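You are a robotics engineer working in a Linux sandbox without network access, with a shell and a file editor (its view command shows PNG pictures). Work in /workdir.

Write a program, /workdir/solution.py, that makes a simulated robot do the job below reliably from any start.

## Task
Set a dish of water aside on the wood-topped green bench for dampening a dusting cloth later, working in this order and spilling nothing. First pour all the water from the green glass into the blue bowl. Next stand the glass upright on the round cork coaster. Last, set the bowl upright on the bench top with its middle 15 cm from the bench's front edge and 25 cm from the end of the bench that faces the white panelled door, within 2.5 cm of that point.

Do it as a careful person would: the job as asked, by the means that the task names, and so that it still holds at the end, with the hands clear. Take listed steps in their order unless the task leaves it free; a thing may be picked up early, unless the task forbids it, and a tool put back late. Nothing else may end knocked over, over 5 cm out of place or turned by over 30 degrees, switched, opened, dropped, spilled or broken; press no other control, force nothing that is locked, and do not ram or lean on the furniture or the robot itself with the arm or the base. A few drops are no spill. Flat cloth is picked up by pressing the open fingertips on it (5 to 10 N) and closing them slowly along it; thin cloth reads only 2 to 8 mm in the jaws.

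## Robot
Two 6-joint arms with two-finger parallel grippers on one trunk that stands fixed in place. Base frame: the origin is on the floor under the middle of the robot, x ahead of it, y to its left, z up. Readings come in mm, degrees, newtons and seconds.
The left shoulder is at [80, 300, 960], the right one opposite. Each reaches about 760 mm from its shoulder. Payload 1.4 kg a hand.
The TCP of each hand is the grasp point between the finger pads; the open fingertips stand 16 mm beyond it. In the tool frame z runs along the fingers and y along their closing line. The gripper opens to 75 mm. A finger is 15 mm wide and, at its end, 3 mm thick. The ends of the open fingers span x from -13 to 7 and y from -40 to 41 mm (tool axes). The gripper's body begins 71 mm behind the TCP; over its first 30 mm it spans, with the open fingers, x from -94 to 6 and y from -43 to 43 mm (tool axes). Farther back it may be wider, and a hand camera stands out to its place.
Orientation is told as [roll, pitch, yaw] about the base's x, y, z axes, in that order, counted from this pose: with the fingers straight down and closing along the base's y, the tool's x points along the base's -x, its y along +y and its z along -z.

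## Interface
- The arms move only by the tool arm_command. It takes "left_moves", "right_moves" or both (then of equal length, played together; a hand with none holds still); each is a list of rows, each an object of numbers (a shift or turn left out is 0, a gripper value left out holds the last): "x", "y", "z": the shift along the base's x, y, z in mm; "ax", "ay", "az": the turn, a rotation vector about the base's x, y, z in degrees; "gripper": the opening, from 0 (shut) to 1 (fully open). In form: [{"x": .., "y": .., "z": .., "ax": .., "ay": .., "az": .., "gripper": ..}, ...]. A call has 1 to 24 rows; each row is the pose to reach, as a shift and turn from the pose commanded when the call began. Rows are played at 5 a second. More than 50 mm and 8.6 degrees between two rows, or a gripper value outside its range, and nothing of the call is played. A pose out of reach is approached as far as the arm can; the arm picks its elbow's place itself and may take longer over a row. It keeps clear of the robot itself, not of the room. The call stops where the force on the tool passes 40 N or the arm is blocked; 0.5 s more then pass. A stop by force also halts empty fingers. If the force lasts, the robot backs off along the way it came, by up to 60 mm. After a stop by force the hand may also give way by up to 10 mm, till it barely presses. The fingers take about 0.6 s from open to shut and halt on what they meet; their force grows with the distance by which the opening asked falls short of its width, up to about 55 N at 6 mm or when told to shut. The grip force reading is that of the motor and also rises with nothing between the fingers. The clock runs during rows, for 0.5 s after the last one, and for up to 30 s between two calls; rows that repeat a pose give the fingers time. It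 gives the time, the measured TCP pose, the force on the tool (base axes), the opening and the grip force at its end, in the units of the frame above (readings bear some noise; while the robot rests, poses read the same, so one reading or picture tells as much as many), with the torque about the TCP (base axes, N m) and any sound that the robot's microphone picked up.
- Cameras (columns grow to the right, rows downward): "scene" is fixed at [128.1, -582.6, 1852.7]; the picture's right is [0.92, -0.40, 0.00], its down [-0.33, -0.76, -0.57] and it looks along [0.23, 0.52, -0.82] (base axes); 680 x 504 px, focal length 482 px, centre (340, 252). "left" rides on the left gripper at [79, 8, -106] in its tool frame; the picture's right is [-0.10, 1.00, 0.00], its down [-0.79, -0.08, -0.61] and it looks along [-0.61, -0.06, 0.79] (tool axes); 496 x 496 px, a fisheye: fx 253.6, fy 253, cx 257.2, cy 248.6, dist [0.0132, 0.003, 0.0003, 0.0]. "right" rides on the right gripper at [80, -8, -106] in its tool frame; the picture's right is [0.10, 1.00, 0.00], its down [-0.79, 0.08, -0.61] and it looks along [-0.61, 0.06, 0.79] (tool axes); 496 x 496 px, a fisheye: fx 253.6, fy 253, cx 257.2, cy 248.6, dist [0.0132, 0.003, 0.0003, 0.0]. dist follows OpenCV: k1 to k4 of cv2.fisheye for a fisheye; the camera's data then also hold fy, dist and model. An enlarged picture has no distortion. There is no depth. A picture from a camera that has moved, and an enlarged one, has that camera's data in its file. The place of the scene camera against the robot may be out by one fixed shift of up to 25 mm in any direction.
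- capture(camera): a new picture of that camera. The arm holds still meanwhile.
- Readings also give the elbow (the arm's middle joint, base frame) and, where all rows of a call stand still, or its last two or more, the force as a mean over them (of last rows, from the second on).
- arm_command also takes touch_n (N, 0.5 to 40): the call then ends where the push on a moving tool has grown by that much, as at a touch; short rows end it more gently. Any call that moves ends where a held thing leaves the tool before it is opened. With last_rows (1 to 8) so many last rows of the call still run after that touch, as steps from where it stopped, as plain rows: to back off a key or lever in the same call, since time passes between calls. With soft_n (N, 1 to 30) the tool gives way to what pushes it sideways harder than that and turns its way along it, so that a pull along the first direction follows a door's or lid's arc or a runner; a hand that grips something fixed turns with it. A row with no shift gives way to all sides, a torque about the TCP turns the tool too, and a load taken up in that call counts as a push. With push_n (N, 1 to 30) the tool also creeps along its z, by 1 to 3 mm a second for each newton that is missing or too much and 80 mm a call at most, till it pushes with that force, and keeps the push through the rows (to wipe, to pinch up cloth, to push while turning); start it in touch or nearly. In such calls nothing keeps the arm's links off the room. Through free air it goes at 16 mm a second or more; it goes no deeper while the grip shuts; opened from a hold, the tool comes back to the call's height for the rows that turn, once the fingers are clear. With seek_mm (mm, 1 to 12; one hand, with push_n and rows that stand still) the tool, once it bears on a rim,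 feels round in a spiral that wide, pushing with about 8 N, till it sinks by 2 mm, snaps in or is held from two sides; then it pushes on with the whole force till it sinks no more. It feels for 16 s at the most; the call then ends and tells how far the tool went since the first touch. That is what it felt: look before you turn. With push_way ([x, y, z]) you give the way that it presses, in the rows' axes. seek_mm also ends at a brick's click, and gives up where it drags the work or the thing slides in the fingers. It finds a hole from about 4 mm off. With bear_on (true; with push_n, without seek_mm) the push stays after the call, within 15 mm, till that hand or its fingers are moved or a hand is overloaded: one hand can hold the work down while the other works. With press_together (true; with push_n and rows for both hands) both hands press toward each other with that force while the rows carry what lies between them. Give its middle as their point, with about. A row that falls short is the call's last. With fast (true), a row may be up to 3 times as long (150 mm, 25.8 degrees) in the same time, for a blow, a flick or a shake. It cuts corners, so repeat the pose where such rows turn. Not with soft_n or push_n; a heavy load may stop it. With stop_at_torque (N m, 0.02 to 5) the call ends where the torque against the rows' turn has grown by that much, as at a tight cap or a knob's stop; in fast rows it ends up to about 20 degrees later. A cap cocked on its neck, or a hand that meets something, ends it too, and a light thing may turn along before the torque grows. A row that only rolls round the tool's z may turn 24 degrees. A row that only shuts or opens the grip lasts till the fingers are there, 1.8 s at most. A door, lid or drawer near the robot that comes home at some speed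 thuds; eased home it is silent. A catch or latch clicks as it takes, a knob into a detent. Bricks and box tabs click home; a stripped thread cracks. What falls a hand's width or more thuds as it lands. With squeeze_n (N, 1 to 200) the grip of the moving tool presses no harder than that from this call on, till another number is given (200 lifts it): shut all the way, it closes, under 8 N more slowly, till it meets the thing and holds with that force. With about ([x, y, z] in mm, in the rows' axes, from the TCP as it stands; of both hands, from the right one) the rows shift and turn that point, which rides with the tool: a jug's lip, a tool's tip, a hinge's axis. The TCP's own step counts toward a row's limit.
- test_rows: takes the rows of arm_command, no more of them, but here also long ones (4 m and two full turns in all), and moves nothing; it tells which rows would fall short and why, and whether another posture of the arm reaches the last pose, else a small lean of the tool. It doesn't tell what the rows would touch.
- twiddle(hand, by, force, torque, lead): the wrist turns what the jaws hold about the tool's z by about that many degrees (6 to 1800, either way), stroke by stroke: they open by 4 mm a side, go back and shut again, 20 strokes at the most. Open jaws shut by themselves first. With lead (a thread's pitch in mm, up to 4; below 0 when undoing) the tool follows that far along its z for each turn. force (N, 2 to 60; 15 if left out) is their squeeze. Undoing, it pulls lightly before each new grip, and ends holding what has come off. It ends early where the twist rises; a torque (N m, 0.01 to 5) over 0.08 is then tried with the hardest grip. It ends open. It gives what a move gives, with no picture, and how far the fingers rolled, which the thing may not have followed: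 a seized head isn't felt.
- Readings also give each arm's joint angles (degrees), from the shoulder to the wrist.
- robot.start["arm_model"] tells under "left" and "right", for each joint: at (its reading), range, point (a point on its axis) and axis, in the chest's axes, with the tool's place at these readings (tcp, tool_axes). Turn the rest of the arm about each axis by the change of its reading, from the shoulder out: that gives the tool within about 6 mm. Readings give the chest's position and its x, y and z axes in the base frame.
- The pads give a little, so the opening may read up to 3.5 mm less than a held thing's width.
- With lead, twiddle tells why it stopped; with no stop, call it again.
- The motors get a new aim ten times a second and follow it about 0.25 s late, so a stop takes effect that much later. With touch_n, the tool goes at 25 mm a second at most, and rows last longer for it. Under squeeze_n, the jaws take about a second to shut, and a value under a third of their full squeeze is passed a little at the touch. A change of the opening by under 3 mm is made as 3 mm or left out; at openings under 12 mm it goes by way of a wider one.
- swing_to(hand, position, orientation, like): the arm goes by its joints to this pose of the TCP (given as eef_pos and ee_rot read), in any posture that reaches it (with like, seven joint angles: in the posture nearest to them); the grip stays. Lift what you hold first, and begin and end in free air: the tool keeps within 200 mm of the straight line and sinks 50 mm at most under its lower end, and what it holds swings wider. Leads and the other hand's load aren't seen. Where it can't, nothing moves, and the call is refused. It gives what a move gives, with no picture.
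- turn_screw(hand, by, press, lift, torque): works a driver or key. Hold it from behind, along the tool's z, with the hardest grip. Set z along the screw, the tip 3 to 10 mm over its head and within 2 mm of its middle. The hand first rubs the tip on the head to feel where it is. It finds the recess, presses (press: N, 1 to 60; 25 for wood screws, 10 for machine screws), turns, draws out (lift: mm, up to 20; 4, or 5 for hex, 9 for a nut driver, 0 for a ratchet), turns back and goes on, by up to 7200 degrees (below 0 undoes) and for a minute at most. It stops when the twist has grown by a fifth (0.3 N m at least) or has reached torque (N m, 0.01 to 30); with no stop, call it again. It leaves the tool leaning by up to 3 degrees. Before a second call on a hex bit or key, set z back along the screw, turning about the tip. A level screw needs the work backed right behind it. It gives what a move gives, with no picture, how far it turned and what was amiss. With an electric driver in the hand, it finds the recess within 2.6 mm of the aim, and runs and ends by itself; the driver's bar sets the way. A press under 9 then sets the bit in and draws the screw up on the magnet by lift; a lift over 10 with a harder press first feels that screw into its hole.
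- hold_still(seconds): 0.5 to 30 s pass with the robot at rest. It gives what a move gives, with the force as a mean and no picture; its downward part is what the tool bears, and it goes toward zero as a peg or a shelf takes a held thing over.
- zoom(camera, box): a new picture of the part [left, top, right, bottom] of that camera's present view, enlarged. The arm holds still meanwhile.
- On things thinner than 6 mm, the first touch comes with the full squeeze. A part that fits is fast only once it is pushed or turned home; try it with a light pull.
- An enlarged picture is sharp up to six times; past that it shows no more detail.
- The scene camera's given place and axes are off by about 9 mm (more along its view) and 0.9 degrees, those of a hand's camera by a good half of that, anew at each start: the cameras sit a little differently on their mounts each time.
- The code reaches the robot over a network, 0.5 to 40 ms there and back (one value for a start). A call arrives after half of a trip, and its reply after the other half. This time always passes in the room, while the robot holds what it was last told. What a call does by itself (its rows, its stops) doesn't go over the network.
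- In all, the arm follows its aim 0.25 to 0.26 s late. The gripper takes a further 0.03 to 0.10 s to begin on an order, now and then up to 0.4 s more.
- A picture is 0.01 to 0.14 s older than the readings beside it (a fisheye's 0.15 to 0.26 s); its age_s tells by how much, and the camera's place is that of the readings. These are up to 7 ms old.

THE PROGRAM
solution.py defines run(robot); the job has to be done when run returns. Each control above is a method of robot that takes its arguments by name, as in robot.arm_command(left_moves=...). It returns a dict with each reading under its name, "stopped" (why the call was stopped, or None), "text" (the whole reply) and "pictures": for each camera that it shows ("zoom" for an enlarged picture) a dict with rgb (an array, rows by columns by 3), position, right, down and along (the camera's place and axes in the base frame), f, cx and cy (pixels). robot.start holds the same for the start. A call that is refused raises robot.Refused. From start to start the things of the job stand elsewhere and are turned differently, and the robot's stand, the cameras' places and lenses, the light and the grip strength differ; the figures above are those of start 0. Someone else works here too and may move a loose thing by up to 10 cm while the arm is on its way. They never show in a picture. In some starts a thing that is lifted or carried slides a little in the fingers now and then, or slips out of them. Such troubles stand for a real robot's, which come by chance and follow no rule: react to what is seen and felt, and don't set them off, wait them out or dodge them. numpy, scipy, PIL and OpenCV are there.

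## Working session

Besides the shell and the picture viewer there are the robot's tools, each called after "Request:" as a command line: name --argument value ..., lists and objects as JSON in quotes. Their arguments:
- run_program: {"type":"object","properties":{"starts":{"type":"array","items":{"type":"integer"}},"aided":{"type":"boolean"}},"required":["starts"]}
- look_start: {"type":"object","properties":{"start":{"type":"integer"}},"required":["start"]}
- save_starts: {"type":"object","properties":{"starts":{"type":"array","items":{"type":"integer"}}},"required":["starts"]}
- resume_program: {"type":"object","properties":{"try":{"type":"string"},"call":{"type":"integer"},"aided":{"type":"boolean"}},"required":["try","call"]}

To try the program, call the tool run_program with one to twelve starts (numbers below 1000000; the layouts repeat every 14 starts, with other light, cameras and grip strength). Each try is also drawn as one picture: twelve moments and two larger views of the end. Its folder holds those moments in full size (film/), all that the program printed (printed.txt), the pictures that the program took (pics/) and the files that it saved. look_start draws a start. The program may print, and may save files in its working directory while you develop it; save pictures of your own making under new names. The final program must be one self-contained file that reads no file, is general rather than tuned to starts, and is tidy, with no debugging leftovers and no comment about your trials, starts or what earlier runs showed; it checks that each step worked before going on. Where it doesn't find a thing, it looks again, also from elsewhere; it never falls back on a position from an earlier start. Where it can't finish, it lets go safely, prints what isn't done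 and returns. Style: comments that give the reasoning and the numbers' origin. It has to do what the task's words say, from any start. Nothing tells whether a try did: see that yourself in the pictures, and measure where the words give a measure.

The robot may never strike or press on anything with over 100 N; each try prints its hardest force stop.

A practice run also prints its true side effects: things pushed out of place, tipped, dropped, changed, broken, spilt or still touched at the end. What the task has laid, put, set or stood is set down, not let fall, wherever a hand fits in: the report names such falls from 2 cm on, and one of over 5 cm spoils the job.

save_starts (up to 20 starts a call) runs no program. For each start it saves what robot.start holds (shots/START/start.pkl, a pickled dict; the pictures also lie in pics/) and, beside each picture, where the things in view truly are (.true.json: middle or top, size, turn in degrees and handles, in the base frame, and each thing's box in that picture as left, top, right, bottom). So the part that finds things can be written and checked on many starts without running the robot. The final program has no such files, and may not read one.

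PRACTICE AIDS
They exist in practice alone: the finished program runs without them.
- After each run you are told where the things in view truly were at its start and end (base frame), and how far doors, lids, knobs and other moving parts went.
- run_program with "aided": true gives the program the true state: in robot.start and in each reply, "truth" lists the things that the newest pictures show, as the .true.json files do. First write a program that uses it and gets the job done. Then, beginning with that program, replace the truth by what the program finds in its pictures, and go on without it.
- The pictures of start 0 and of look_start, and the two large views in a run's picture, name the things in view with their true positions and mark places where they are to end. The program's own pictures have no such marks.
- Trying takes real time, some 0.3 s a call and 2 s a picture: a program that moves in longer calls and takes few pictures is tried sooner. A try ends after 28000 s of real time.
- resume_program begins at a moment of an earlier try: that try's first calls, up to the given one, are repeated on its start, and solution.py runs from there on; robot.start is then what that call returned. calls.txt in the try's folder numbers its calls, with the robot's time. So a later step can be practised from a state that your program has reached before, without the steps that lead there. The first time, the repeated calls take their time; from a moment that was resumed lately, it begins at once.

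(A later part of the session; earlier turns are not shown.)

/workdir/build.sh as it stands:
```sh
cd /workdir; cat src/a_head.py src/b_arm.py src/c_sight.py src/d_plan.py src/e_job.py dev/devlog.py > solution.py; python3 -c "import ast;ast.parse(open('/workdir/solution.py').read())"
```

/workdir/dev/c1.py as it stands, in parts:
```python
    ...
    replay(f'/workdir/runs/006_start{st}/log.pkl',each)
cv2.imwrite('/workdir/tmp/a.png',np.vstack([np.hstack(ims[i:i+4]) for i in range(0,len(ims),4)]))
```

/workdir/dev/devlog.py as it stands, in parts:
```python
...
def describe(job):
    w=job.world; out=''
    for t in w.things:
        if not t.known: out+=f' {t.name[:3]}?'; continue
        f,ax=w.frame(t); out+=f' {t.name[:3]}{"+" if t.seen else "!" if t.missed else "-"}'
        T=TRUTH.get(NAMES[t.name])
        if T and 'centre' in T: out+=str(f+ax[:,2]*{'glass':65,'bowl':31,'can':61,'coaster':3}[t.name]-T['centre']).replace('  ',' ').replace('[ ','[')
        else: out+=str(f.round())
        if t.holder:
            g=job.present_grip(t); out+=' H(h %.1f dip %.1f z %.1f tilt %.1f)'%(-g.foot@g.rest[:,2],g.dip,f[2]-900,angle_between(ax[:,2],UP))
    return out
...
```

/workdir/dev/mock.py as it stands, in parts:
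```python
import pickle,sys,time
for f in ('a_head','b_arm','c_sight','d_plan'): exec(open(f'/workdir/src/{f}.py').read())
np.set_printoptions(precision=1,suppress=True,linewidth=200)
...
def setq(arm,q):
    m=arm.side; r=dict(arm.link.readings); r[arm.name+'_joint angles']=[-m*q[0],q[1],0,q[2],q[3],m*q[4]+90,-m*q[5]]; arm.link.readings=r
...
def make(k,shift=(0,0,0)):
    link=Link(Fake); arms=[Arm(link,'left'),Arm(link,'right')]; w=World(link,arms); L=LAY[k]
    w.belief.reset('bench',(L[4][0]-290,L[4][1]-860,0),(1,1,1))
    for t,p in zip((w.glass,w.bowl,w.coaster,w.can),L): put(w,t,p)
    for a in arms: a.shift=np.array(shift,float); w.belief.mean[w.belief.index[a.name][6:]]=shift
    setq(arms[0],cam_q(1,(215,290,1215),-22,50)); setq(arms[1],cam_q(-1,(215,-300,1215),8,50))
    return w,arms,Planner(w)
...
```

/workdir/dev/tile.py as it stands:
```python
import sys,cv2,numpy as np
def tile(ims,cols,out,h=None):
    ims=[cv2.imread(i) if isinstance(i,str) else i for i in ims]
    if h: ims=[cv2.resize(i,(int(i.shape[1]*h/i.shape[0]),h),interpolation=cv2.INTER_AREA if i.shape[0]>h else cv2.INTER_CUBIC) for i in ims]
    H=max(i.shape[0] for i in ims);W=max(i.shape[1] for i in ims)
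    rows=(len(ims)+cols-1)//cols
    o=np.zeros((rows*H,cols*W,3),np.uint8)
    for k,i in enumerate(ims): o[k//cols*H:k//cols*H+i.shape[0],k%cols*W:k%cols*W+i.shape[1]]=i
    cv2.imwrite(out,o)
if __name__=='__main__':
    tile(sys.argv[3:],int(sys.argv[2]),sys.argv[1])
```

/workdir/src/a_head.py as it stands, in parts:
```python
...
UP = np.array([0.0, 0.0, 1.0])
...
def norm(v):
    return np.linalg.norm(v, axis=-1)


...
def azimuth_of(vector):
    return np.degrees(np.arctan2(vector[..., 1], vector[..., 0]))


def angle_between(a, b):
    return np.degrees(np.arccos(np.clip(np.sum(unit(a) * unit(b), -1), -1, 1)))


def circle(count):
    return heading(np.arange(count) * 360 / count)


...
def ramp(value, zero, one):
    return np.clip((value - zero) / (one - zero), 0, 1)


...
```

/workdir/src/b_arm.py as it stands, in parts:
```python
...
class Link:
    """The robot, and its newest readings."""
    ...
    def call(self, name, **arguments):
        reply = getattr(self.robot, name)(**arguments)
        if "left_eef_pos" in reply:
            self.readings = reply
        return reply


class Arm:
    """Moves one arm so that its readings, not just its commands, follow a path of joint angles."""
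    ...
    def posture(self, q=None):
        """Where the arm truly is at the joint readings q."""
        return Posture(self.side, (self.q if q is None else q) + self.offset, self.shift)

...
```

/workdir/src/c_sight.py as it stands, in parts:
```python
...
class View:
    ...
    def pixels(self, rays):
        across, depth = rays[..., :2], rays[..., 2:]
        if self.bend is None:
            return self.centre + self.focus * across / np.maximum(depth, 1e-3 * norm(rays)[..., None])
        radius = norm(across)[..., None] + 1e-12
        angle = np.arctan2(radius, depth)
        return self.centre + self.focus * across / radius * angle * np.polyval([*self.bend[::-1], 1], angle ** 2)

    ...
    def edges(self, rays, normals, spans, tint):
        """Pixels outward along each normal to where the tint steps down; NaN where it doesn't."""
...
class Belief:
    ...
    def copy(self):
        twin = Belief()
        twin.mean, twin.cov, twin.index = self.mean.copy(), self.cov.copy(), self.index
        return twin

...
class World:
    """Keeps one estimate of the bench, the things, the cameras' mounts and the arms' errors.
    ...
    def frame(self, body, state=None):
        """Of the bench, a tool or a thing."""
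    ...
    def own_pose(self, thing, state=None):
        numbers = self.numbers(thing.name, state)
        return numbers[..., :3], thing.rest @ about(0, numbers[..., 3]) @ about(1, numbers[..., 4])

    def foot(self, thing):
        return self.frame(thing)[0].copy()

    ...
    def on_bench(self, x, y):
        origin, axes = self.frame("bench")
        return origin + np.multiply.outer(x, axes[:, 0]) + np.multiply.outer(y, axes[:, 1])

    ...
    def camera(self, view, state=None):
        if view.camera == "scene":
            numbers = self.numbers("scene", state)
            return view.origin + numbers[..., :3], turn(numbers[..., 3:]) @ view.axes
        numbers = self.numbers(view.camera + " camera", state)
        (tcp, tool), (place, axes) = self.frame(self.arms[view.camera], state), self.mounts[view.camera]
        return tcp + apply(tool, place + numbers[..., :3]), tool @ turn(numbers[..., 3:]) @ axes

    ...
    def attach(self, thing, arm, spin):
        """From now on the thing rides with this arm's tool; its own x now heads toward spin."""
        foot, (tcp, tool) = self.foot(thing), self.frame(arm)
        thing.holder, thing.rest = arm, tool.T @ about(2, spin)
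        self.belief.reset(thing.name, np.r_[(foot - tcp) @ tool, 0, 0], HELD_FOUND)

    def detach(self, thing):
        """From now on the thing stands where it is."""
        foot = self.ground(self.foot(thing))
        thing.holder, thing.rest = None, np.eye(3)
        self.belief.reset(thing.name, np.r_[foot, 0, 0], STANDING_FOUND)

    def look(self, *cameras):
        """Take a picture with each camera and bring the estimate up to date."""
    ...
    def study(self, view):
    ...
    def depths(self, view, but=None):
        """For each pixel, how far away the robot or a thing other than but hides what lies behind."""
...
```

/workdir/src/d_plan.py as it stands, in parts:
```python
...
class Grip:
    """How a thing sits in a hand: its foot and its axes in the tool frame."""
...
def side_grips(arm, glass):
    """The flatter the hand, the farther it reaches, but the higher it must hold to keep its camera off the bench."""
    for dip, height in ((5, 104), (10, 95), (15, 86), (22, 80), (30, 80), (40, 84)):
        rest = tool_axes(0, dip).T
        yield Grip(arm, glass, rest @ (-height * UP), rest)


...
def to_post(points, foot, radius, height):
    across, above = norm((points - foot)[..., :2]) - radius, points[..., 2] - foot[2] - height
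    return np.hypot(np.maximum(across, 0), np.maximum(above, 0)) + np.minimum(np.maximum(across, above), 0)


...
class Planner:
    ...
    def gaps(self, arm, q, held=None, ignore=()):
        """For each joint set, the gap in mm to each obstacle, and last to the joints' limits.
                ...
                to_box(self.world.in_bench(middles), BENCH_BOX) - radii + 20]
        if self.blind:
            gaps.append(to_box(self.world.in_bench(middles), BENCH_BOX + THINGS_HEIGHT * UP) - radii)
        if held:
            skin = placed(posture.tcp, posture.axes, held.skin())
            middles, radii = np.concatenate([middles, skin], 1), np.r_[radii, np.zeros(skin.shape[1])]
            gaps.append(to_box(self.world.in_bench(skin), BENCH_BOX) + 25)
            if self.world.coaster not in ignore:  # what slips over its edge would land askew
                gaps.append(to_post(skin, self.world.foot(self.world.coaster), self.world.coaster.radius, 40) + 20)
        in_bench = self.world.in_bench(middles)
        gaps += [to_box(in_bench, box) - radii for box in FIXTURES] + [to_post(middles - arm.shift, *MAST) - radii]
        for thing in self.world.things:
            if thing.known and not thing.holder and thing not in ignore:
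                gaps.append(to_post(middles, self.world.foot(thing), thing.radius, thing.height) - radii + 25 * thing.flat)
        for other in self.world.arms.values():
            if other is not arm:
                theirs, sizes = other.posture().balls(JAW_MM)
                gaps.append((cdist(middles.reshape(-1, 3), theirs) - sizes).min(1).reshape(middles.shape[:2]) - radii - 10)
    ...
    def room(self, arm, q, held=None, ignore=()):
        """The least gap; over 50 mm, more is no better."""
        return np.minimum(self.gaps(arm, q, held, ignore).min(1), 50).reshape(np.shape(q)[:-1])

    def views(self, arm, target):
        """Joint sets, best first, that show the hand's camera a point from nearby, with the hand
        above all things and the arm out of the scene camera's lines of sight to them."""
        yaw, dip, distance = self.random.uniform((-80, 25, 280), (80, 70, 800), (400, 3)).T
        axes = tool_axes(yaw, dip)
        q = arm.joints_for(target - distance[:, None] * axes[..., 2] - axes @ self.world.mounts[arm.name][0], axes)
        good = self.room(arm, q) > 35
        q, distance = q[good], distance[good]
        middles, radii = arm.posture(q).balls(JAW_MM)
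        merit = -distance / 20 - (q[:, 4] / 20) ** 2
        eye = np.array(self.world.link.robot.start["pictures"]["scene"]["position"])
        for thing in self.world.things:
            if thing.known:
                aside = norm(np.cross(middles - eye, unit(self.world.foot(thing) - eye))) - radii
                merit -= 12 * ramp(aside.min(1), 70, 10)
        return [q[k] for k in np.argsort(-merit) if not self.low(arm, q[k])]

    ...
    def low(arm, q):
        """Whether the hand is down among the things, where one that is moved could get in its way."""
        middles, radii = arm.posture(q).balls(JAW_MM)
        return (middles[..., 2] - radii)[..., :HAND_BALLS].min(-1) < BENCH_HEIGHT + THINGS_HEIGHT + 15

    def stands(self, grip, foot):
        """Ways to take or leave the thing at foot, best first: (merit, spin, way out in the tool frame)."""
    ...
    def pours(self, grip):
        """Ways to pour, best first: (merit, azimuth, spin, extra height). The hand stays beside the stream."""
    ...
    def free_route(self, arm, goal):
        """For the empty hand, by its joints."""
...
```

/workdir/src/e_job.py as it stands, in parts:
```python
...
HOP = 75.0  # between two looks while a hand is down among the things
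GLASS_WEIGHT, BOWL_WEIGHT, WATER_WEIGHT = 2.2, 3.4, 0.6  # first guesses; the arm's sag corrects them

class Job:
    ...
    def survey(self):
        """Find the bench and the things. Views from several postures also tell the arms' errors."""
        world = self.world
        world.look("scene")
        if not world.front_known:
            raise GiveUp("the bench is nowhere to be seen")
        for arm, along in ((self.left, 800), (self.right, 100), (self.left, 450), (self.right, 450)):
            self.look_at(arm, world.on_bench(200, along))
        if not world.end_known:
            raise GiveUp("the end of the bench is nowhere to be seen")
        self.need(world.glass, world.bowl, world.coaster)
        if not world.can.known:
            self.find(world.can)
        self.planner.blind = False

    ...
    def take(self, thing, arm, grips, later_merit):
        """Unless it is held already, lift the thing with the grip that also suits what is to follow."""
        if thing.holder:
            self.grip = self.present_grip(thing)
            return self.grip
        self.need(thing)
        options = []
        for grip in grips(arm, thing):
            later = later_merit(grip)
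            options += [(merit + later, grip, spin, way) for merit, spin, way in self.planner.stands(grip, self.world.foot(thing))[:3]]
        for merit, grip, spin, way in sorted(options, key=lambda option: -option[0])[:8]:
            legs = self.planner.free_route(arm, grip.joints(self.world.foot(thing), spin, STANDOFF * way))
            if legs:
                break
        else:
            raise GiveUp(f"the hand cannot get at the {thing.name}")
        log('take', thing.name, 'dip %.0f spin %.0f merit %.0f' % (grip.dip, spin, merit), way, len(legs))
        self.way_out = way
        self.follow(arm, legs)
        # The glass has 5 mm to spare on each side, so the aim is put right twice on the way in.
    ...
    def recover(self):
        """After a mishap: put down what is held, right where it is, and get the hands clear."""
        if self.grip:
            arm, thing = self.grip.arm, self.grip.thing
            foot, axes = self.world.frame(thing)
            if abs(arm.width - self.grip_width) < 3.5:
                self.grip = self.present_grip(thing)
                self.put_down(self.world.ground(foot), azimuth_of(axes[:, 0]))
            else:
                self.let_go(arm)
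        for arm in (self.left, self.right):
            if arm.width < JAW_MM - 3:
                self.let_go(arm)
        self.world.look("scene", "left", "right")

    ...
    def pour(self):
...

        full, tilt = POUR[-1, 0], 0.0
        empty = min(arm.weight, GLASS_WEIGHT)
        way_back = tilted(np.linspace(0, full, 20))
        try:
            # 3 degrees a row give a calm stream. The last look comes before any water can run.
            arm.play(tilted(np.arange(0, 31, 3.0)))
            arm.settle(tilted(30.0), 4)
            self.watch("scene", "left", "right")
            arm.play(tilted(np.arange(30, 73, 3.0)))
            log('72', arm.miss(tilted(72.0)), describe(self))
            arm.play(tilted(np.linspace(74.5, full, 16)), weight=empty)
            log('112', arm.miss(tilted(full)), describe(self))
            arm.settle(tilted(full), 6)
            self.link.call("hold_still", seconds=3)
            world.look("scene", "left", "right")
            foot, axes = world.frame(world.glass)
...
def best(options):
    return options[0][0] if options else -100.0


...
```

View /workdir/runs/007_start0/film.png

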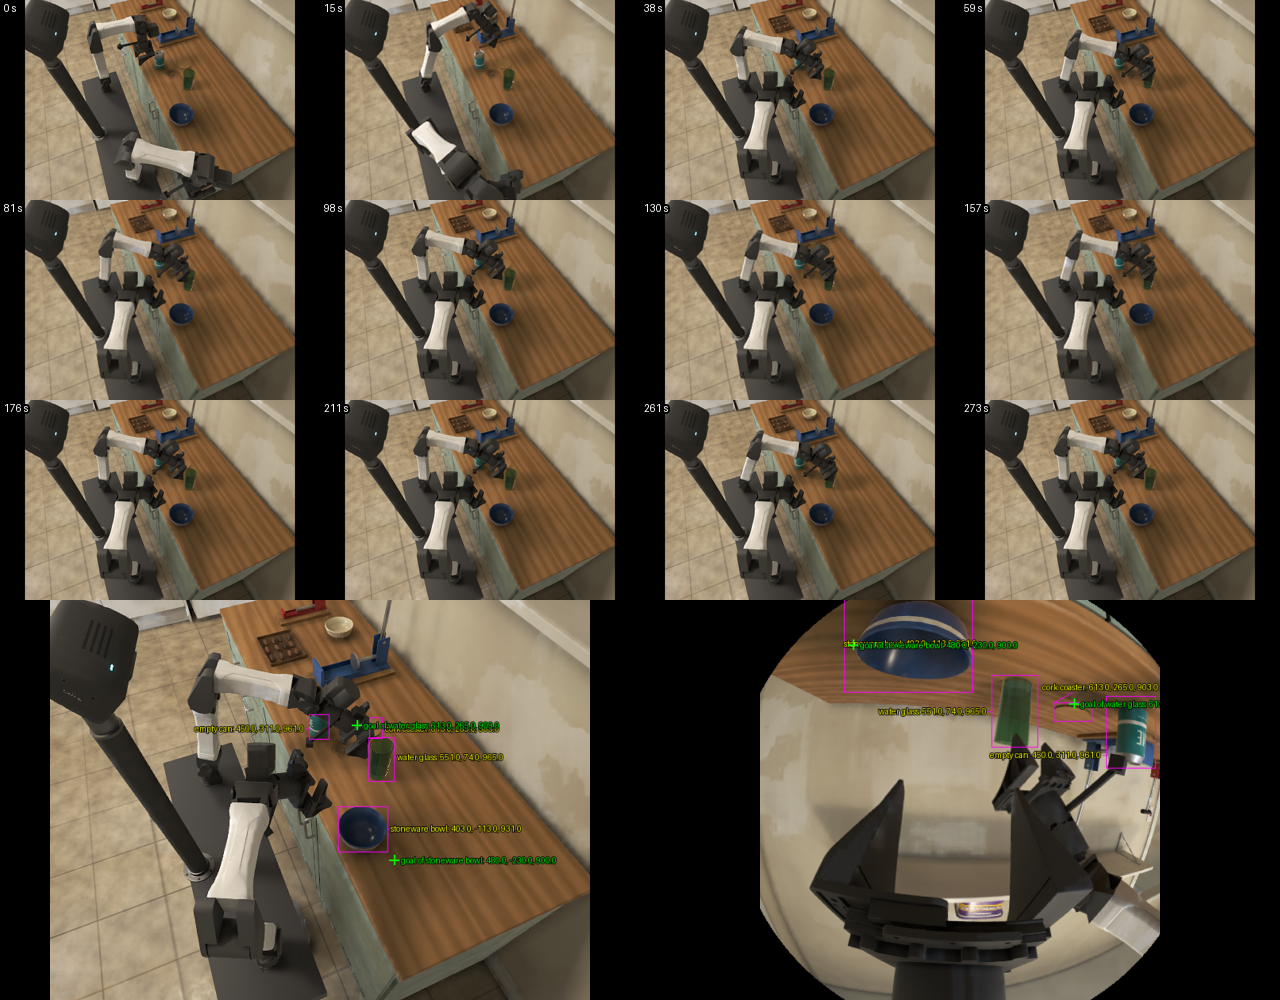

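```bash
cd /workdir; python3 - <<'E'
s=open('src/d_plan.py').read()
s=s.replace('''        above all things and the arm out of the scene camera's lines of sight to them."""''','''        above all things, the arm out of the scene camera's lines of sight to them, and room left
        round the bowl for the other hand."""''')
s=s.replace('''        eye = np.array(self.world.link.robot.start["pictures"]["scene"]["position"])
''','''        merit -= 40 * ramp((norm(middles - self.world.foot(self.world.bowl) - 150 * UP) - radii).min(1), 300, 200)
        eye = np.array(self.world.link.robot.start["pictures"]["scene"]["position"])
''')
s=s.replace("self.random.uniform((-80, 25, 280), (80, 70, 800), (400, 3)).T","self.random.uniform((-80, 25, 280), (80, 70, 800), (1500, 3)).T")
s=s.replace('''        good = self.room(arm, q) > 35
        q, distance = q[good], distance[good]
''','''        good = (self.room(arm, q) > 35) & ~self.low(arm, q)
        q, distance = q[good], distance[good]
''')
s=s.replace("return [q[k] for k in np.argsort(-merit) if not self.low(arm, q[k])]","return q[np.argsort(-merit)]")
open('src/d_plan.py','w').write(s)
s=open('src/e_job.py').read()
s=s.replace('''            later = later_merit(grip)
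            options += [(merit + later, grip, spin, way) for merit, spin, way in self.planner.stands(grip, self.world.foot(thing))[:3]]
''','''            later = later_merit(grip)
            if later > -np.inf:
                options += [(merit + later, grip, spin, way) for merit, spin, way in self.planner.stands(grip, self.world.foot(thing))[:3]]
''')
s=s.replace("return options[0][0] if options else -100.0","return options[0][0] if options else -np.inf")
open('src/e_job.py','w').write(s)
E
sh build.sh; cat > dev/m2.py <<'E'
from mock import *
for k in range(14):
    w,(l,r),p=make(k); t=time.time(); out=''
    for a,y in ((l,800),(r,100),(l,450),(r,450)):
        q=p.views(a,w.on_bench(200,y))[0]; legs=p.free_route(a,q); setq(a,q); P=a.posture(); out+=' %s %.0f/%.0f %d'%(P.tcp.round(),azimuth_of(P.axes[:,2]),np.degrees(np.arcsin(-P.axes[2,2])),len(legs or []))
    p.blind=False
    print(k,out,[round(p.pours(g)[0][0]) if p.pours(g) else None for g in side_grips(l,w.glass)])
E
cd dev; OMP_NUM_THREADS=1 python3 m2.py
```

```text
0  [ 490.  316. 1090.] -7/55 1 [ 393. -453. 1116.] 32/37 2 [ 315.  192. 1178.] -48/31 1 [ 231. -163. 1204.] 26/33 1 [27, 27, 25, 23, 19, None]
1  [ 585.  346. 1100.] -21/43 1 [ 583. -378. 1098.] 4/43 1 [ 363.  173. 1256.] -34/35 1 [ 268. -121. 1234.] 14/30 1 [34, 30, 28, 26, 24, None]
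2  [ 490.  366. 1090.] -7/55 1 [ 452. -365. 1098.] 32/46 1 [ 315.  242. 1178.] -48/31 1 [ 214. -186. 1222.] 35/31 1 [35, 33, 30, 26, 23, None]
3  [ 304.  331. 1139.] 6/28 1 [ 529. -327. 1091.] 7/52 1 [ 261.  208. 1244.] -32/34 1 [ 240.  -66. 1207.] 16/32 1 [31, 30, 27, 24, 21, None]
4  [ 564.  241. 1131.] -14/46 1 [ 521. -490. 1109.] 7/35 1 [ 361.   58. 1244.] -32/34 1 [ 293. -215. 1201.] 14/28 1 [27, 17, 17, None, None, None]
5  [ 489.  322. 1101.] -15/56 1 [ 503. -375. 1090.] 11/59 2 [ 283.  224. 1169.] -47/27 1 [ 227. -177. 1178.] 28/29 1 [35, 33, 29, 27, 24, None]
6  [ 490.  316. 1090.] -7/55 1 [ 393. -453. 1116.] 32/37 2 [ 283.  224. 1169.] -47/27 1 [ 227. -177. 1178.] 28/29 1 [34, 32, 30, 25, 17, None]
7  [ 490.  316. 1090.] -7/55 1 [ 393. -453. 1116.] 32/37 2 [ 283.  224. 1169.] -47/27 1 [ 231. -163. 1204.] 26/33 1 [27, 26, 25, 23, 21, None]
8  [ 461.  414. 1118.] -2/53 1 [ 408. -328. 1089.] 26/35 1 [ 229.  163. 1150.] -19/27 1 [ 214. -136. 1222.] 35/31 1 [32, 31, 28, 25, 22, None]
9  [ 413.  498. 1099.] -28/30 1 [ 529. -277. 1091.] 7/52 1 [ 226.  195. 1190.] -21/28 1 [ 409. -201. 1141.] 60/25 1 [34, 33, 30, 27, 24, None]
10  [ 460.  448. 1090.] -37/34 1 [ 529. -327. 1091.] 7/52 1 [ 261.  208. 1244.] -32/34 1 [ 303. -168. 1146.] 36/25 1 [35, 33, 30, 27, 24, None]
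11  [ 593.  307. 1095.] 3/44 1 [ 518. -457. 1116.] 29/34 1 [ 465.  192. 1178.] -48/31 1 [ 268. -121. 1234.] 14/30 1 [28, 26, 25, 23, None, None]
12  [ 585.  346. 1100.] -21/43 1 [ 572. -389. 1089.] 10/39 1 [ 326.   95. 1190.] -21/28 1 [ 278. -242. 1234.] 29/28 1 [28, 26, 25, 21, 15, None]
13  [ 294.  337. 1151.] -6/34 1 [ 499. -367. 1094.] -7/57 1 [ 283.  224. 1169.] -47/27 1 [ 244. -197. 1162.] 32/28 1 [33, 32, 29, 26, 23, None]
```

```bash
cd /workdir; sed -i 's/((self.left, 800), (self.right, 100), (self.left, 450), (self.right, 450))/((self.left, 800), (self.right, 450), (self.right, 100), (self.left, 450))/; s/self.watch("scene", "left", "right")/self.watch("scene", "left")/; s/            world.look("scene", "left", "right")/            world.look("scene", "left")/' src/e_job.py; sh build.sh
```

```text
(no output)
```

Request:
run_program --starts '[0]' --aided true

```text
start 0: the program ran to its end; ended at 190 s after 126 calls; force stops 0; side effects: none; picture: runs/008_start0/film.png
truly, at the start (base frame, mm): water glass middle [541.0, 76.0, 965.0], turned -130.0 degrees; stoneware bowl middle [403.0, -113.0, 931.0], turned -110.0 degrees; cork coaster middle [613.0, 265.0, 903.0], turned 46.0 degrees; utility bench top top [617.0, 380.0, 900.0], turned -90.0 degrees; empty can middle [450.0, 311.0, 961.0], turned -110.0 degrees
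truly, at the end (base frame, mm): water glass middle [618.0, 267.0, 971.0], turned -76.0 degrees; stoneware bowl middle [478.0, -227.0, 931.0], turned -129.0 degrees; cork coaster middle [614.0, 265.0, 903.0], turned 46.0 degrees; utility bench top top [617.0, 380.0, 900.0], turned -90.0 degrees; empty can middle [450.0, 311.0, 961.0], turned -110.0 degrees; can press ram middle [724.0, 550.0, 957.0], slid to -0.0 (shut -1.0, open 107.0); can press lever middle [820.0, 550.0, 1246.0], turned to -0.0 degrees (shut 0.0, open 80.0)
truly, parts that move: can press ram slides from -1 (shut) to 107 (open) mm: -0 at the start, -0 to -0 on the way, -0 at the end; can press lever turns from 0 (shut) to 80 (open) degrees: -0 at the start, -0 to -0 on the way, -0 at the end
] can+[8.8 -4.2 0. ] coa+[8.9 -4.1 -0.3]
75 go left miss 2.9 -> 2.9 w 2.67 width 62.8
77 go left miss 4.1 -> 2.9 w 3.07 width 62.8
78 down [ 1.7 -0.8  1.8] 62.8
81 go left miss 6.1 -> 6.1 w 0.00 width 74.8
83 go left miss 2.5 -> 2.5 w 0.00 width 74.8
85 look_at left  gla+[6.7 -5.5 -0.5] bow+[5.1 -3.1 -0. ] can+[7.4 -4.7 -0. ] coa+[6.5 -4.6 -0.4]
85 placed glass [4.2 1.1 0. ]
85 take bowl dip 36 spin 10 merit 90 [-0. -0. -1.] 1
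86 go right miss 1.7 -> 1.7 w 0.00 width 75.0
88 look ('scene', 'right')  gla+[6.7 -5.4 -6. ] bow+[5.2 -3.1 0. ] can+[7.4 -4.8 -0. ] coa+[6.6 -4.6 -0.4]
89 go right miss 1.2 -> 1.2 w 0.00 width 75.0
91 look ('scene', 'right')  gla+[6.7 -5.4 -6. ] bow+[5.2 -3.1 0. ] can+[7.4 -4.8 -0. ] coa+[6.5 -4.5 -0.4]
92 go right miss 0.8 -> 0.8 w 0.00 width 75.0
94 look ('scene', 'right')  gla+[6.7 -5.3 -6. ] bow+[5.2 -3.2 0.1] can+[7.3 -4.9 -0. ] coa+[6.4 -4.5 -0.3]
95 go right miss 1.0 -> 1.0 w 0.00 width 75.0
97 look ('scene', 'right')  gla+[6.6 -5.3 -0.5] bow+[5.2 -3.2 0. ] can+[7.2 -4.9 -0. ] coa+[6.3 -4.5 -0.3]
98 go right miss 1.5 -> 1.5 w 0.00 width 75.0
101 go right miss 6.0 -> 0.9 w 0.00 width 75.0
102 look ('right',)  gla+[6.6 -5.3 -0.5] bow+[5.2 -3.2 0. ] can-[7.2 -4.9 -0. ] coa-[6.3 -4.5 -0.3]
103 go right miss 0.5 -> 0.5 w 0.00 width 75.0
104 go right miss 1.0 -> 1.0 w 0.00 width 75.0
105 look ('right',)  gla-[6.6 -5.3 -0.5] bow-[5.3 -3.2 0. ] can-[7.2 -4.9 -0. ] coa-[6.3 -4.5 -0.3]
106 shut 7.8
108 lift miss 5.3 -> 3.0 w 3.61 7.8
110 look ('right', 'scene')  gla+[6.6 -5.3 -0.5] bow+[6. -2.9 -0.9] H(h 50.8 dip 36.7 z 25.1 tilt 1.2) can+[7.2 -5. -0. ] coa+[6.3 -4.5 -0.3]
110 stand bowl spin -10.0 [-0. -0. -1.] [0. 0. 0.] 1
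111 go right miss 2.3 -> 2.3 w 3.61 width 7.8
113 look ('scene', 'right')  gla+[6.6 -5.3 -0.5] bow+[5.5 -3.9 -1.9] H(h 51.1 dip 36.5 z 25.1 tilt 0.3) can+[7.2 -5. -0. ] coa+[6.3 -4.5 -0.3]
114 go right miss 2.1 -> 2.1 w 3.61 width 7.8
116 look ('scene', 'right')  gla+[6.6 -5.2 -0.5] bow+[4.7 -3.5 -1.3] H(h 51.3 dip 36.6 z 23.7 tilt 0.5) can+[7.1 -5. -0. ] coa+[6.3 -4.5 -0.3]
117 go right miss 2.3 -> 2.3 w 3.61 width 7.8
118 go right miss 2.3 -> 2.3 w 3.61 width 7.8
119 down [-0.7  0.2 -1.7] 7.8
122 go right miss 1.3 -> 1.3 w 0.00 width 74.8
124 go right miss 0.5 -> 0.5 w 0.00 width 74.8
126 look_at right  gla+[6.8 -5.5 -0.5] bow+[4. -3.6 0.1] can+[7.3 -5.3 0. ] coa+[6.5 -4.8 -0.3]
126 placed bowl [-0.9  0.3  0.1]
Done: the water is in the bowl, the glass on the coaster and the bowl at its place.
cpu 47 pictures 63
```

```bash
cd /workdir; sed -n '11,52p' runs/008_start0/printed.txt | cut -c1-170
```

```text
16 go left miss 2.5 -> 2.5 w 0.00 width 75.0
18 look ('scene', 'left')  gla+[5.6 -2.9 0.1] bow+[6.1 -2.2 -0.1] can-[8.3 -3.5 -0. ] coa+[8.6 -4.1 -0.1]
19 go left miss 0.7 -> 0.7 w 0.00 width 75.0
21 look ('scene', 'left')  gla+[5.8 -3. -0. ] bow+[6.2 -2.3 0.1] can-[8.4 -3.7 -0.1] coa+[8.6 -4.1 -0.1]
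22 go left miss 2.4 -> 2.4 w 0.00 width 75.0
24 look ('scene', 'left')  gla+[5.7 -3.1 -0. ] bow+[6.1 -2.4 0.1] can-[8.4 -3.6 -0.1] coa+[8.5 -4. -0.2]
26 go left miss 2.1 -> 0.6 w 0.00 width 75.0
27 go left miss 0.8 -> 0.8 w 0.00 width 75.0
28 look ('left',)  gla+[5.7 -3.1 -0. ] bow-[6.1 -2.5 0.1] can-[8.3 -3.7 -0.1] coa+[8.4 -3.9 -0.2]
30 go left miss 2.2 -> 0.7 w 0.00 width 75.0
31 go left miss 0.7 -> 0.7 w 0.00 width 75.0
32 look ('left',)  gla+[5.8 -3.2 -0. ] bow-[6.3 -2.6 0.1] can-[8.3 -3.8 -0.1] coa+[8.4 -4. -0.3]
33 shut 63.9
35 lift miss 5.6 -> 0.9 w 3.46 63.9
37 look ('left', 'scene')  gla+[4.9 -2.9 1.3] H(h 78.1 dip 21.6 z 22.3 tilt 0.6) bow+[6.3 -2.6 0. ] can-[8.3 -3.8 -0.1] coa+[8.5 -4. -0.3]
37 pour -115.0 -70.0 10.0 1
38 go left miss 1.7 -> 1.7 w 3.46 width 63.9
40 look ('scene', 'left')  gla+[5.1 -2.  0.2] H(h 77.6 dip 21.8 z 20.2 tilt 0.3) bow+[6.3 -2.7 0.1] can-[8.3 -4. -0.1] coa+[8.5 -4.1 -0.4]
41 go left miss 5.6 -> 5.6 w 3.46 width 63.9
43 look ('scene', 'left')  gla+[4.1 -3.  1.3] H(h 77.1 dip 21.9 z 27.3 tilt 1.1) bow+[6.4 -2.7 0. ] can-[8.3 -4.1 -0.1] coa+[8.4 -4.1 -0.4]
47 look ('scene', 'left')  gla+[3.6 -3.4 1. ] H(h 76.8 dip 21.8 z 40.0 tilt 30.4) bow+[6.4 -2.7 -0. ] can+[8.3 -4.2 -0. ] coa+[8.4 -4.1 -0.4]
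48 72 1.312437494268389  gla+[3.2 -3.2 2.4] H(h 76.8 dip 21.8 z 106.6 tilt 72.3) bow+[6.4 -2.7 -0. ] can+[8.3 -4.2 -0. ] coa+[8.4 -4.1 -0.4]
49 112 4.948319675234276  gla+[1.9 -4.6 2.9] H(h 76.8 dip 21.8 z 181.1 tilt 111.9) bow+[6.4 -2.7 -0. ] can+[8.3 -4.2 -0. ] coa+[8.4 -4.1 -0.4]
52 poured 111.5821126776246 [ 9.8 14.4 99.2] w 2.2  gla+[3.5 -5.  1. ] H(h 76.7 dip 21.8 z 178.9 tilt 111.6) bow+[6.7 -2.6 -0. ] can+[9. -4.1 -0. ] coa+[9.1 -4.1 -0.4]
54 upright w 2.6693827586721266
56 look ('scene', 'left')  gla+[5. -2.8 0.7] H(h 76.7 dip 21.9 z 18.7 tilt 0.3) bow+[6.7 -2.7 0.1] can-[9. -4.2 -0. ] coa+[9. -4.1 -0.3]
56 stand glass spin 30.0 [-0.8 -0.  -0.6] [ 0. -0.  0.] 2
57 go left miss 5.9 -> 5.9 w 2.67 width 63.5
59 look ('scene', 'left')  gla+[4.7 -4.5 1.1] H(h 76.6 dip 22.0 z 35.1 tilt 0.6) bow+[6.7 -2.7 0. ] can+[9. -4.2 -0. ] coa+[9.1 -4.1 -0.3]
60 go left miss 3.1 -> 3.1 w 2.67 width 63.5
62 look ('scene', 'left')  gla+[5.6 -3.5 1.6] H(h 76.6 dip 22.1 z 65.6 tilt 0.3) bow+[6.7 -2.7 -0. ] can-[9.1 -4.2 -0. ] coa-[9.1 -4.2 -0.3]
63 go left miss 1.2 -> 1.2 w 2.67 width 62.8
65 look ('scene', 'left')  gla+[6.1 -2.6 -1.1] H(h 76.6 dip 22.2 z 99.9 tilt 0.3) bow+[6.7 -2.6 0. ] can-[9. -4.2 0. ] coa-[9. -4.1 -0.3]
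66 go left miss 3.4 -> 3.4 w 2.67 width 62.8
68 look ('scene', 'left')  gla+[6.3 -4.2 -0.8] H(h 76.5 dip 22.3 z 81.3 tilt 0.9) bow+[6.6 -2.6 0. ] can-[9. -4.2 0. ] coa+[9. -4.1 -0.3]
69 go left miss 5.1 -> 5.1 w 2.67 width 62.8
71 look ('scene', 'left')  gla+[10.7 -5.8 0.1] H(h 73.7 dip 24.6 z 64.2 tilt 3.4) bow+[6.7 -2.6 0. ] can+[9. -4.2 0. ] coa+[9. -4.2 -0.3]
72 go left miss 6.3 -> 6.3 w 2.67 width 62.8
74 look ('scene', 'left')  gla+[10.9 -4.7 0.1] H(h 74.3 dip 24.2 z 38.2 tilt 2.9) bow+[6.6 -2.6 -0. ] can+[8.8 -4.2 0. ] coa+[8.9 -4.1 -0.3]
75 go left miss 2.9 -> 2.9 w 2.67 width 62.8
77 go left miss 4.1 -> 2.9 w 3.07 width 62.8
78 down [ 1.7 -0.8  1.8] 62.8
```

View /workdir/runs/008_start0/film.png

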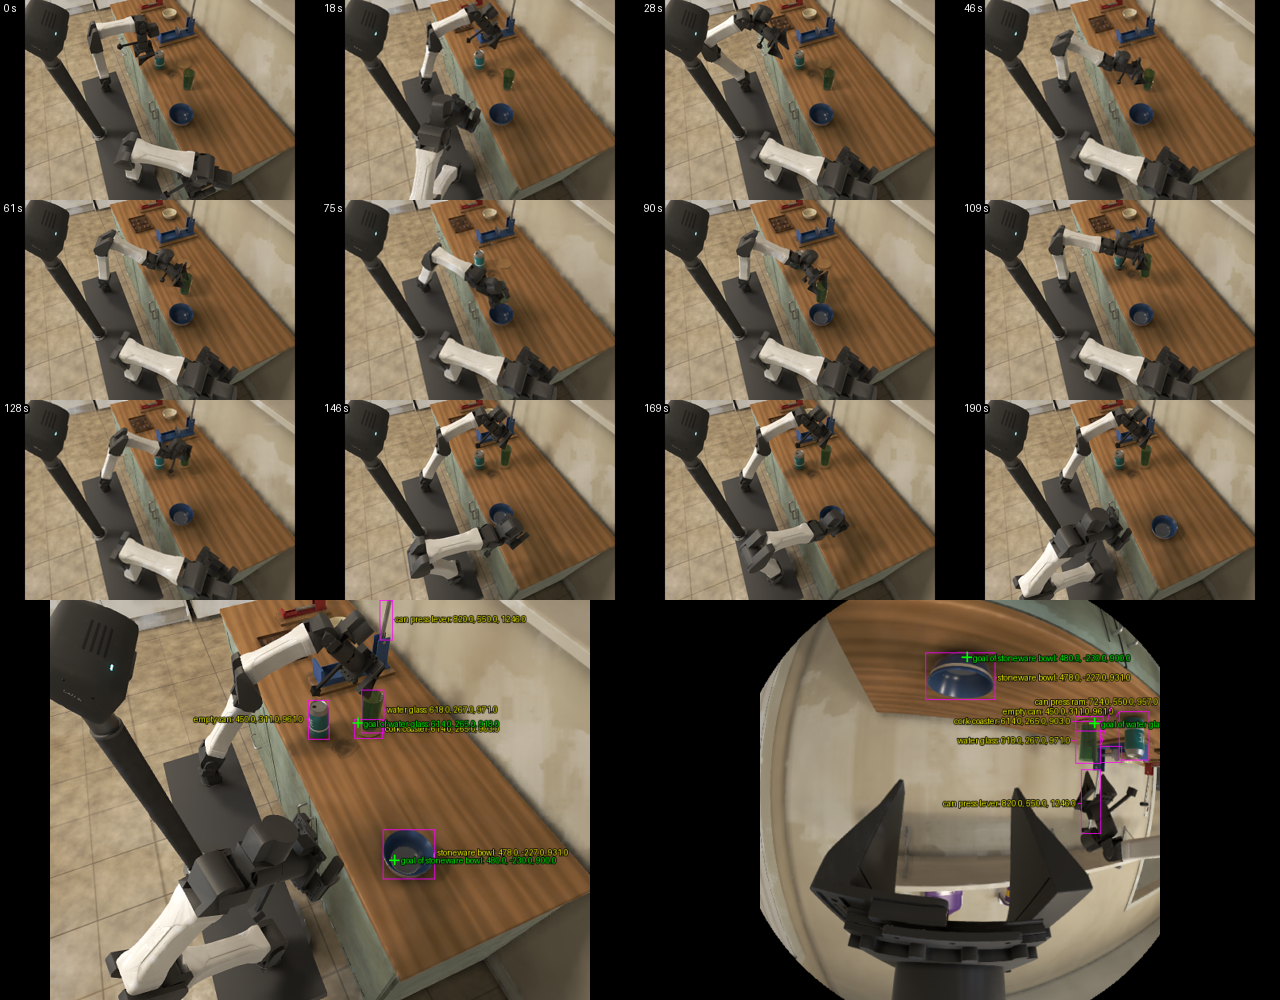

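```bash
cd /workdir; python3 - <<'E'
s=open('src/d_plan.py').read()
s=s.replace('''                gaps.append(to_post(skin, self.world.foot(self.world.coaster), self.world.coaster.radius, 40) + 20)
''','''                apart = norm((posture.tcp + posture.axes @ held.foot - self.world.foot(self.world.coaster))[:, None, :2])
                gaps.append(apart - self.world.coaster.radius - held.thing.rings[0, 0] + 20)
''')
open('src/d_plan.py','w').write(s)
s=open('src/e_job.py').read()
s=s.replace("2.2, 3.4, 0.6","2.6, 3.0, 0.7")
open('src/e_job.py','w').write(s)
E
cat > dev/rp.py <<'E'
"""perception-only replay: rp.py RUN call call ... -> tmp/a.png"""
import pickle,sys,time,os
for f in ('a_head','b_arm','c_sight','d_plan'): exec(open(f'/workdir/src/{f}.py').read())
from tile import tile
np.set_printoptions(precision=1,suppress=True,linewidth=200)
NAMES={'glass':'water glass','bowl':'stoneware bowl','can':'empty can','coaster':'cork coaster'}
class Fake:
    def __init__(s,log): s.start=log[0][2]; s.queue=[]
    def capture(s,camera): return s.queue.pop(0)
def drawing(world,view,pic,k=2):
    im=cv2.resize(pic['rgb'][...,::-1].copy(),None,fx=k,fy=k)
    d=cv2.resize(world.depths(view,None),None,fx=k,fy=k,interpolation=cv2.INTER_NEAREST)
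    im[cv2.Canny((d<5e3).astype(np.uint8)*255,50,100)>0]=(255,0,255)
    for body,rays,normals,off,pts in world.edges.values():
        for u,n,r in zip(view.pixels(rays),view.pixels(rays+normals*np.nan_to_num(off)[:,None]/view.focus[0]) if len(rays) else [],off):
            f=lambda u:tuple(((u+.5)*k-.5).round().astype(int))
            cv2.circle(im,f(u),2,(0,255,0) if abs(r)<1 else (0,0,255),-1); cv2.line(im,f(u),f(n),(0,255,255),1)
    return im
def replay(run,each=None,upto=1e9):
    log=pickle.load(open(f'/workdir/runs/{run}/log.pkl','rb')); robot=Fake(log); link=Link(robot); arms=[Arm(link,'left'),Arm(link,'right')]; world=World(link,arms)
    T={}; study=world.study; state={}
    def spy(view):
        study(view); k=state['k']; state['k']+=1
        for t in log[k][2].get('truth') or []: T[t['name']]=t
        if each: each(k,world,T,view,log[k][2]['pictures'][view.camera])
    world.study=spy; k=1
    while k<min(len(log),upto+1):
        n,kw,r=log[k]
        if n=='capture':
            j=k
            while j<len(log) and log[j][0]=='capture' and log[j][1]['camera'] not in [log[i][1]['camera'] for i in range(k,j)]: j+=1
            robot.queue=[log[i][2] for i in range(k,j)]; state['k']=k; world.look(*[log[i][1]['camera'] for i in range(k,j)]); k=j; continue
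        if 'left_eef_pos' in r:
            link.readings=r
            for a in arms:
                g=[m.get('gripper') for m in kw.get(a.name+'_moves',[])]; t=world.glass if a.side>0 else world.bowl
                if g and g[0]==0: world.attach(t,a,0.)
                if g and g[0]==1 and t.holder: world.detach(t)
        k+=1
    return world,T
def line(k,w,T,view):
    out=f'{k} {view.camera[:3]}'
    for t in w.things:
        if not t.known: out+=f' {t.name[:3]}?'; continue
        f,ax=w.frame(t); out+=f' {t.name[:3]}{"+" if t.seen else "!" if t.missed else "-"}'
        U=T.get(NAMES[t.name])
        out+=str(f+ax[:,2]*{'glass':65,'bowl':31,'can':61,'coaster':3}[t.name]-U['centre'] if U else f.round()).replace('  ',' ').replace('[ ','[')
        if t.holder:
            g=Grip(t.holder,t,*w.own_pose(t)); out+=' H(h %.1f dip %.1f z %.1f tilt %.1f w %.1f)'%(-g.foot@g.rest[:,2],g.dip,f[2]-900,angle_between(ax[:,2],UP),t.holder.width)
    return out
if __name__=='__main__':
    ks=[int(a) for a in sys.argv[2:]]; ims=[]
    def each(k,w,T,view,pic):
        if k in ks: ims.append(drawing(w,view,pic))
        if not ks or min(ks)-4<=k: print(line(k,w,T,view))
    replay(sys.argv[1],each,max(ks) if ks else 1e9)
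    if ims: tile(ims,2,'/workdir/tmp/a.png',h=800)
E
cd dev; OMP_NUM_THREADS=1 python3 rp.py 008_start0 65 68 71 74; python3 -c "
import pickle
L=pickle.load(open('../runs/008_start0/log.pkl','rb'))
print([t for t in L[71][2]['truth'] if 'glass' in t['name']]); print(L[69][2]['text'])"
```

```text
61 sce gla+[5.5 -3.5 1.2] H(h 76.6 dip 22.1 z 65.2 tilt 0.4 w 63.5) bow+[6.7 -2.7 -0. ] can-[9. -4.2 -0. ] coa-[9. -4.2 -0.3]
62 lef gla+[5.6 -3.5 1.6] H(h 76.6 dip 22.1 z 65.6 tilt 0.3 w 63.5) bow+[6.7 -2.7 -0. ] can-[9. -4.2 -0. ] coa-[9.1 -4.2 -0.3]
64 sce gla+[6. -2.2 -2. ] H(h 76.6 dip 22.2 z 99.0 tilt 0.1 w 62.8) bow+[6.7 -2.7 -0. ] can-[9. -4.2 -0. ] coa-[9.1 -4.2 -0.3]
65 lef gla+[6.1 -2.6 -1.1] H(h 76.6 dip 22.2 z 99.9 tilt 0.4 w 62.8) bow+[6.7 -2.6 0. ] can-[9. -4.2 0. ] coa-[9. -4.1 -0.3]
67 sce gla+[6.2 -4. -1. ] H(h 76.6 dip 22.3 z 81.0 tilt 0.8 w 62.8) bow+[6.7 -2.6 -0. ] can-[9. -4.2 0. ] coa-[9. -4.1 -0.3]
68 lef gla+[6.3 -4.2 -0.8] H(h 76.5 dip 22.4 z 81.2 tilt 0.9 w 62.8) bow+[6.6 -2.6 0. ] can-[9. -4.2 0. ] coa+[9. -4.1 -0.3]
70 sce gla+[8.7 -4.2 -0.2] H(h 73.9 dip 26.4 z 64.1 tilt 5.2 w 62.8) bow+[6.7 -2.6 -0. ] can+[9. -4.2 0. ] coa+[9. -4.1 -0.3]
71 lef gla+[10.4 -5.8 0.2] H(h 73.7 dip 25.0 z 64.3 tilt 3.8 w 62.8) bow+[6.7 -2.6 0. ] can+[9. -4.2 0. ] coa+[9. -4.2 -0.3]
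73 sce gla+[10.4 -4.5 -0.4] H(h 74.1 dip 24.7 z 37.7 tilt 3.4 w 62.8) bow+[6.7 -2.6 -0. ] can+[8.9 -4.2 0. ] coa+[9. -4.2 -0.3]
74 lef gla+[10.6 -4.8 0.2] H(h 74.1 dip 24.5 z 38.4 tilt 3.2 w 62.8) bow+[6.6 -2.6 -0. ] can+[8.9 -4.2 0. ] coa+[8.9 -4.1 -0.3]
[{'name': 'water glass', 'centre': [583.0, 206.0, 1029.0], 'size': [68.0, 66.0, 130.0], 'yaw': -95.0, 'tilt': 7, 'foot_top_z': [959.0, 1098.0]}]
time_s: 116.0
left_eef_pos: [586.0, 207.1, 1035.5]
left_ee_rot: [-6.4, -67.7, 16.3]
left_force: [-1.3, -0.2, -1.4]
left_torque: [0.01, 0.06, -0.07]
left_gripper_width: 62.8
left_gripper_force: 48.1
left_joint angles: [16.2, 15.5, 0.0, 98.5, 0.3, 113.5, 12.9]
left_elbow: [147.1, 275.1, 1213.9]
right_eef_pos: [356.3, -452.6, 1122.2]
right_ee_rot: [0.3, -56.0, 25.2]
right_force: [-0.2, -0.2, 1.1]
right_torque: [-0.02, 0.01, 0.02]
right_gripper_width: 75.0
right_gripper_force: 0.0
right_joint angles: [-46.1, -1.1, 0.0, 82.7, 73.4, 38.1, -59.2]
right_elbow: [70.1, -311.0, 1223.8]
left joints allow a turn about the tool's z of: [130.0, -100.0]
chest position: [0.1, -0.1, 960.0]
chest axes: [[1.0, 0.0, 0.0], [0.0, 1.0, 0.0], [0.0, 0.0, 1.0]]
```

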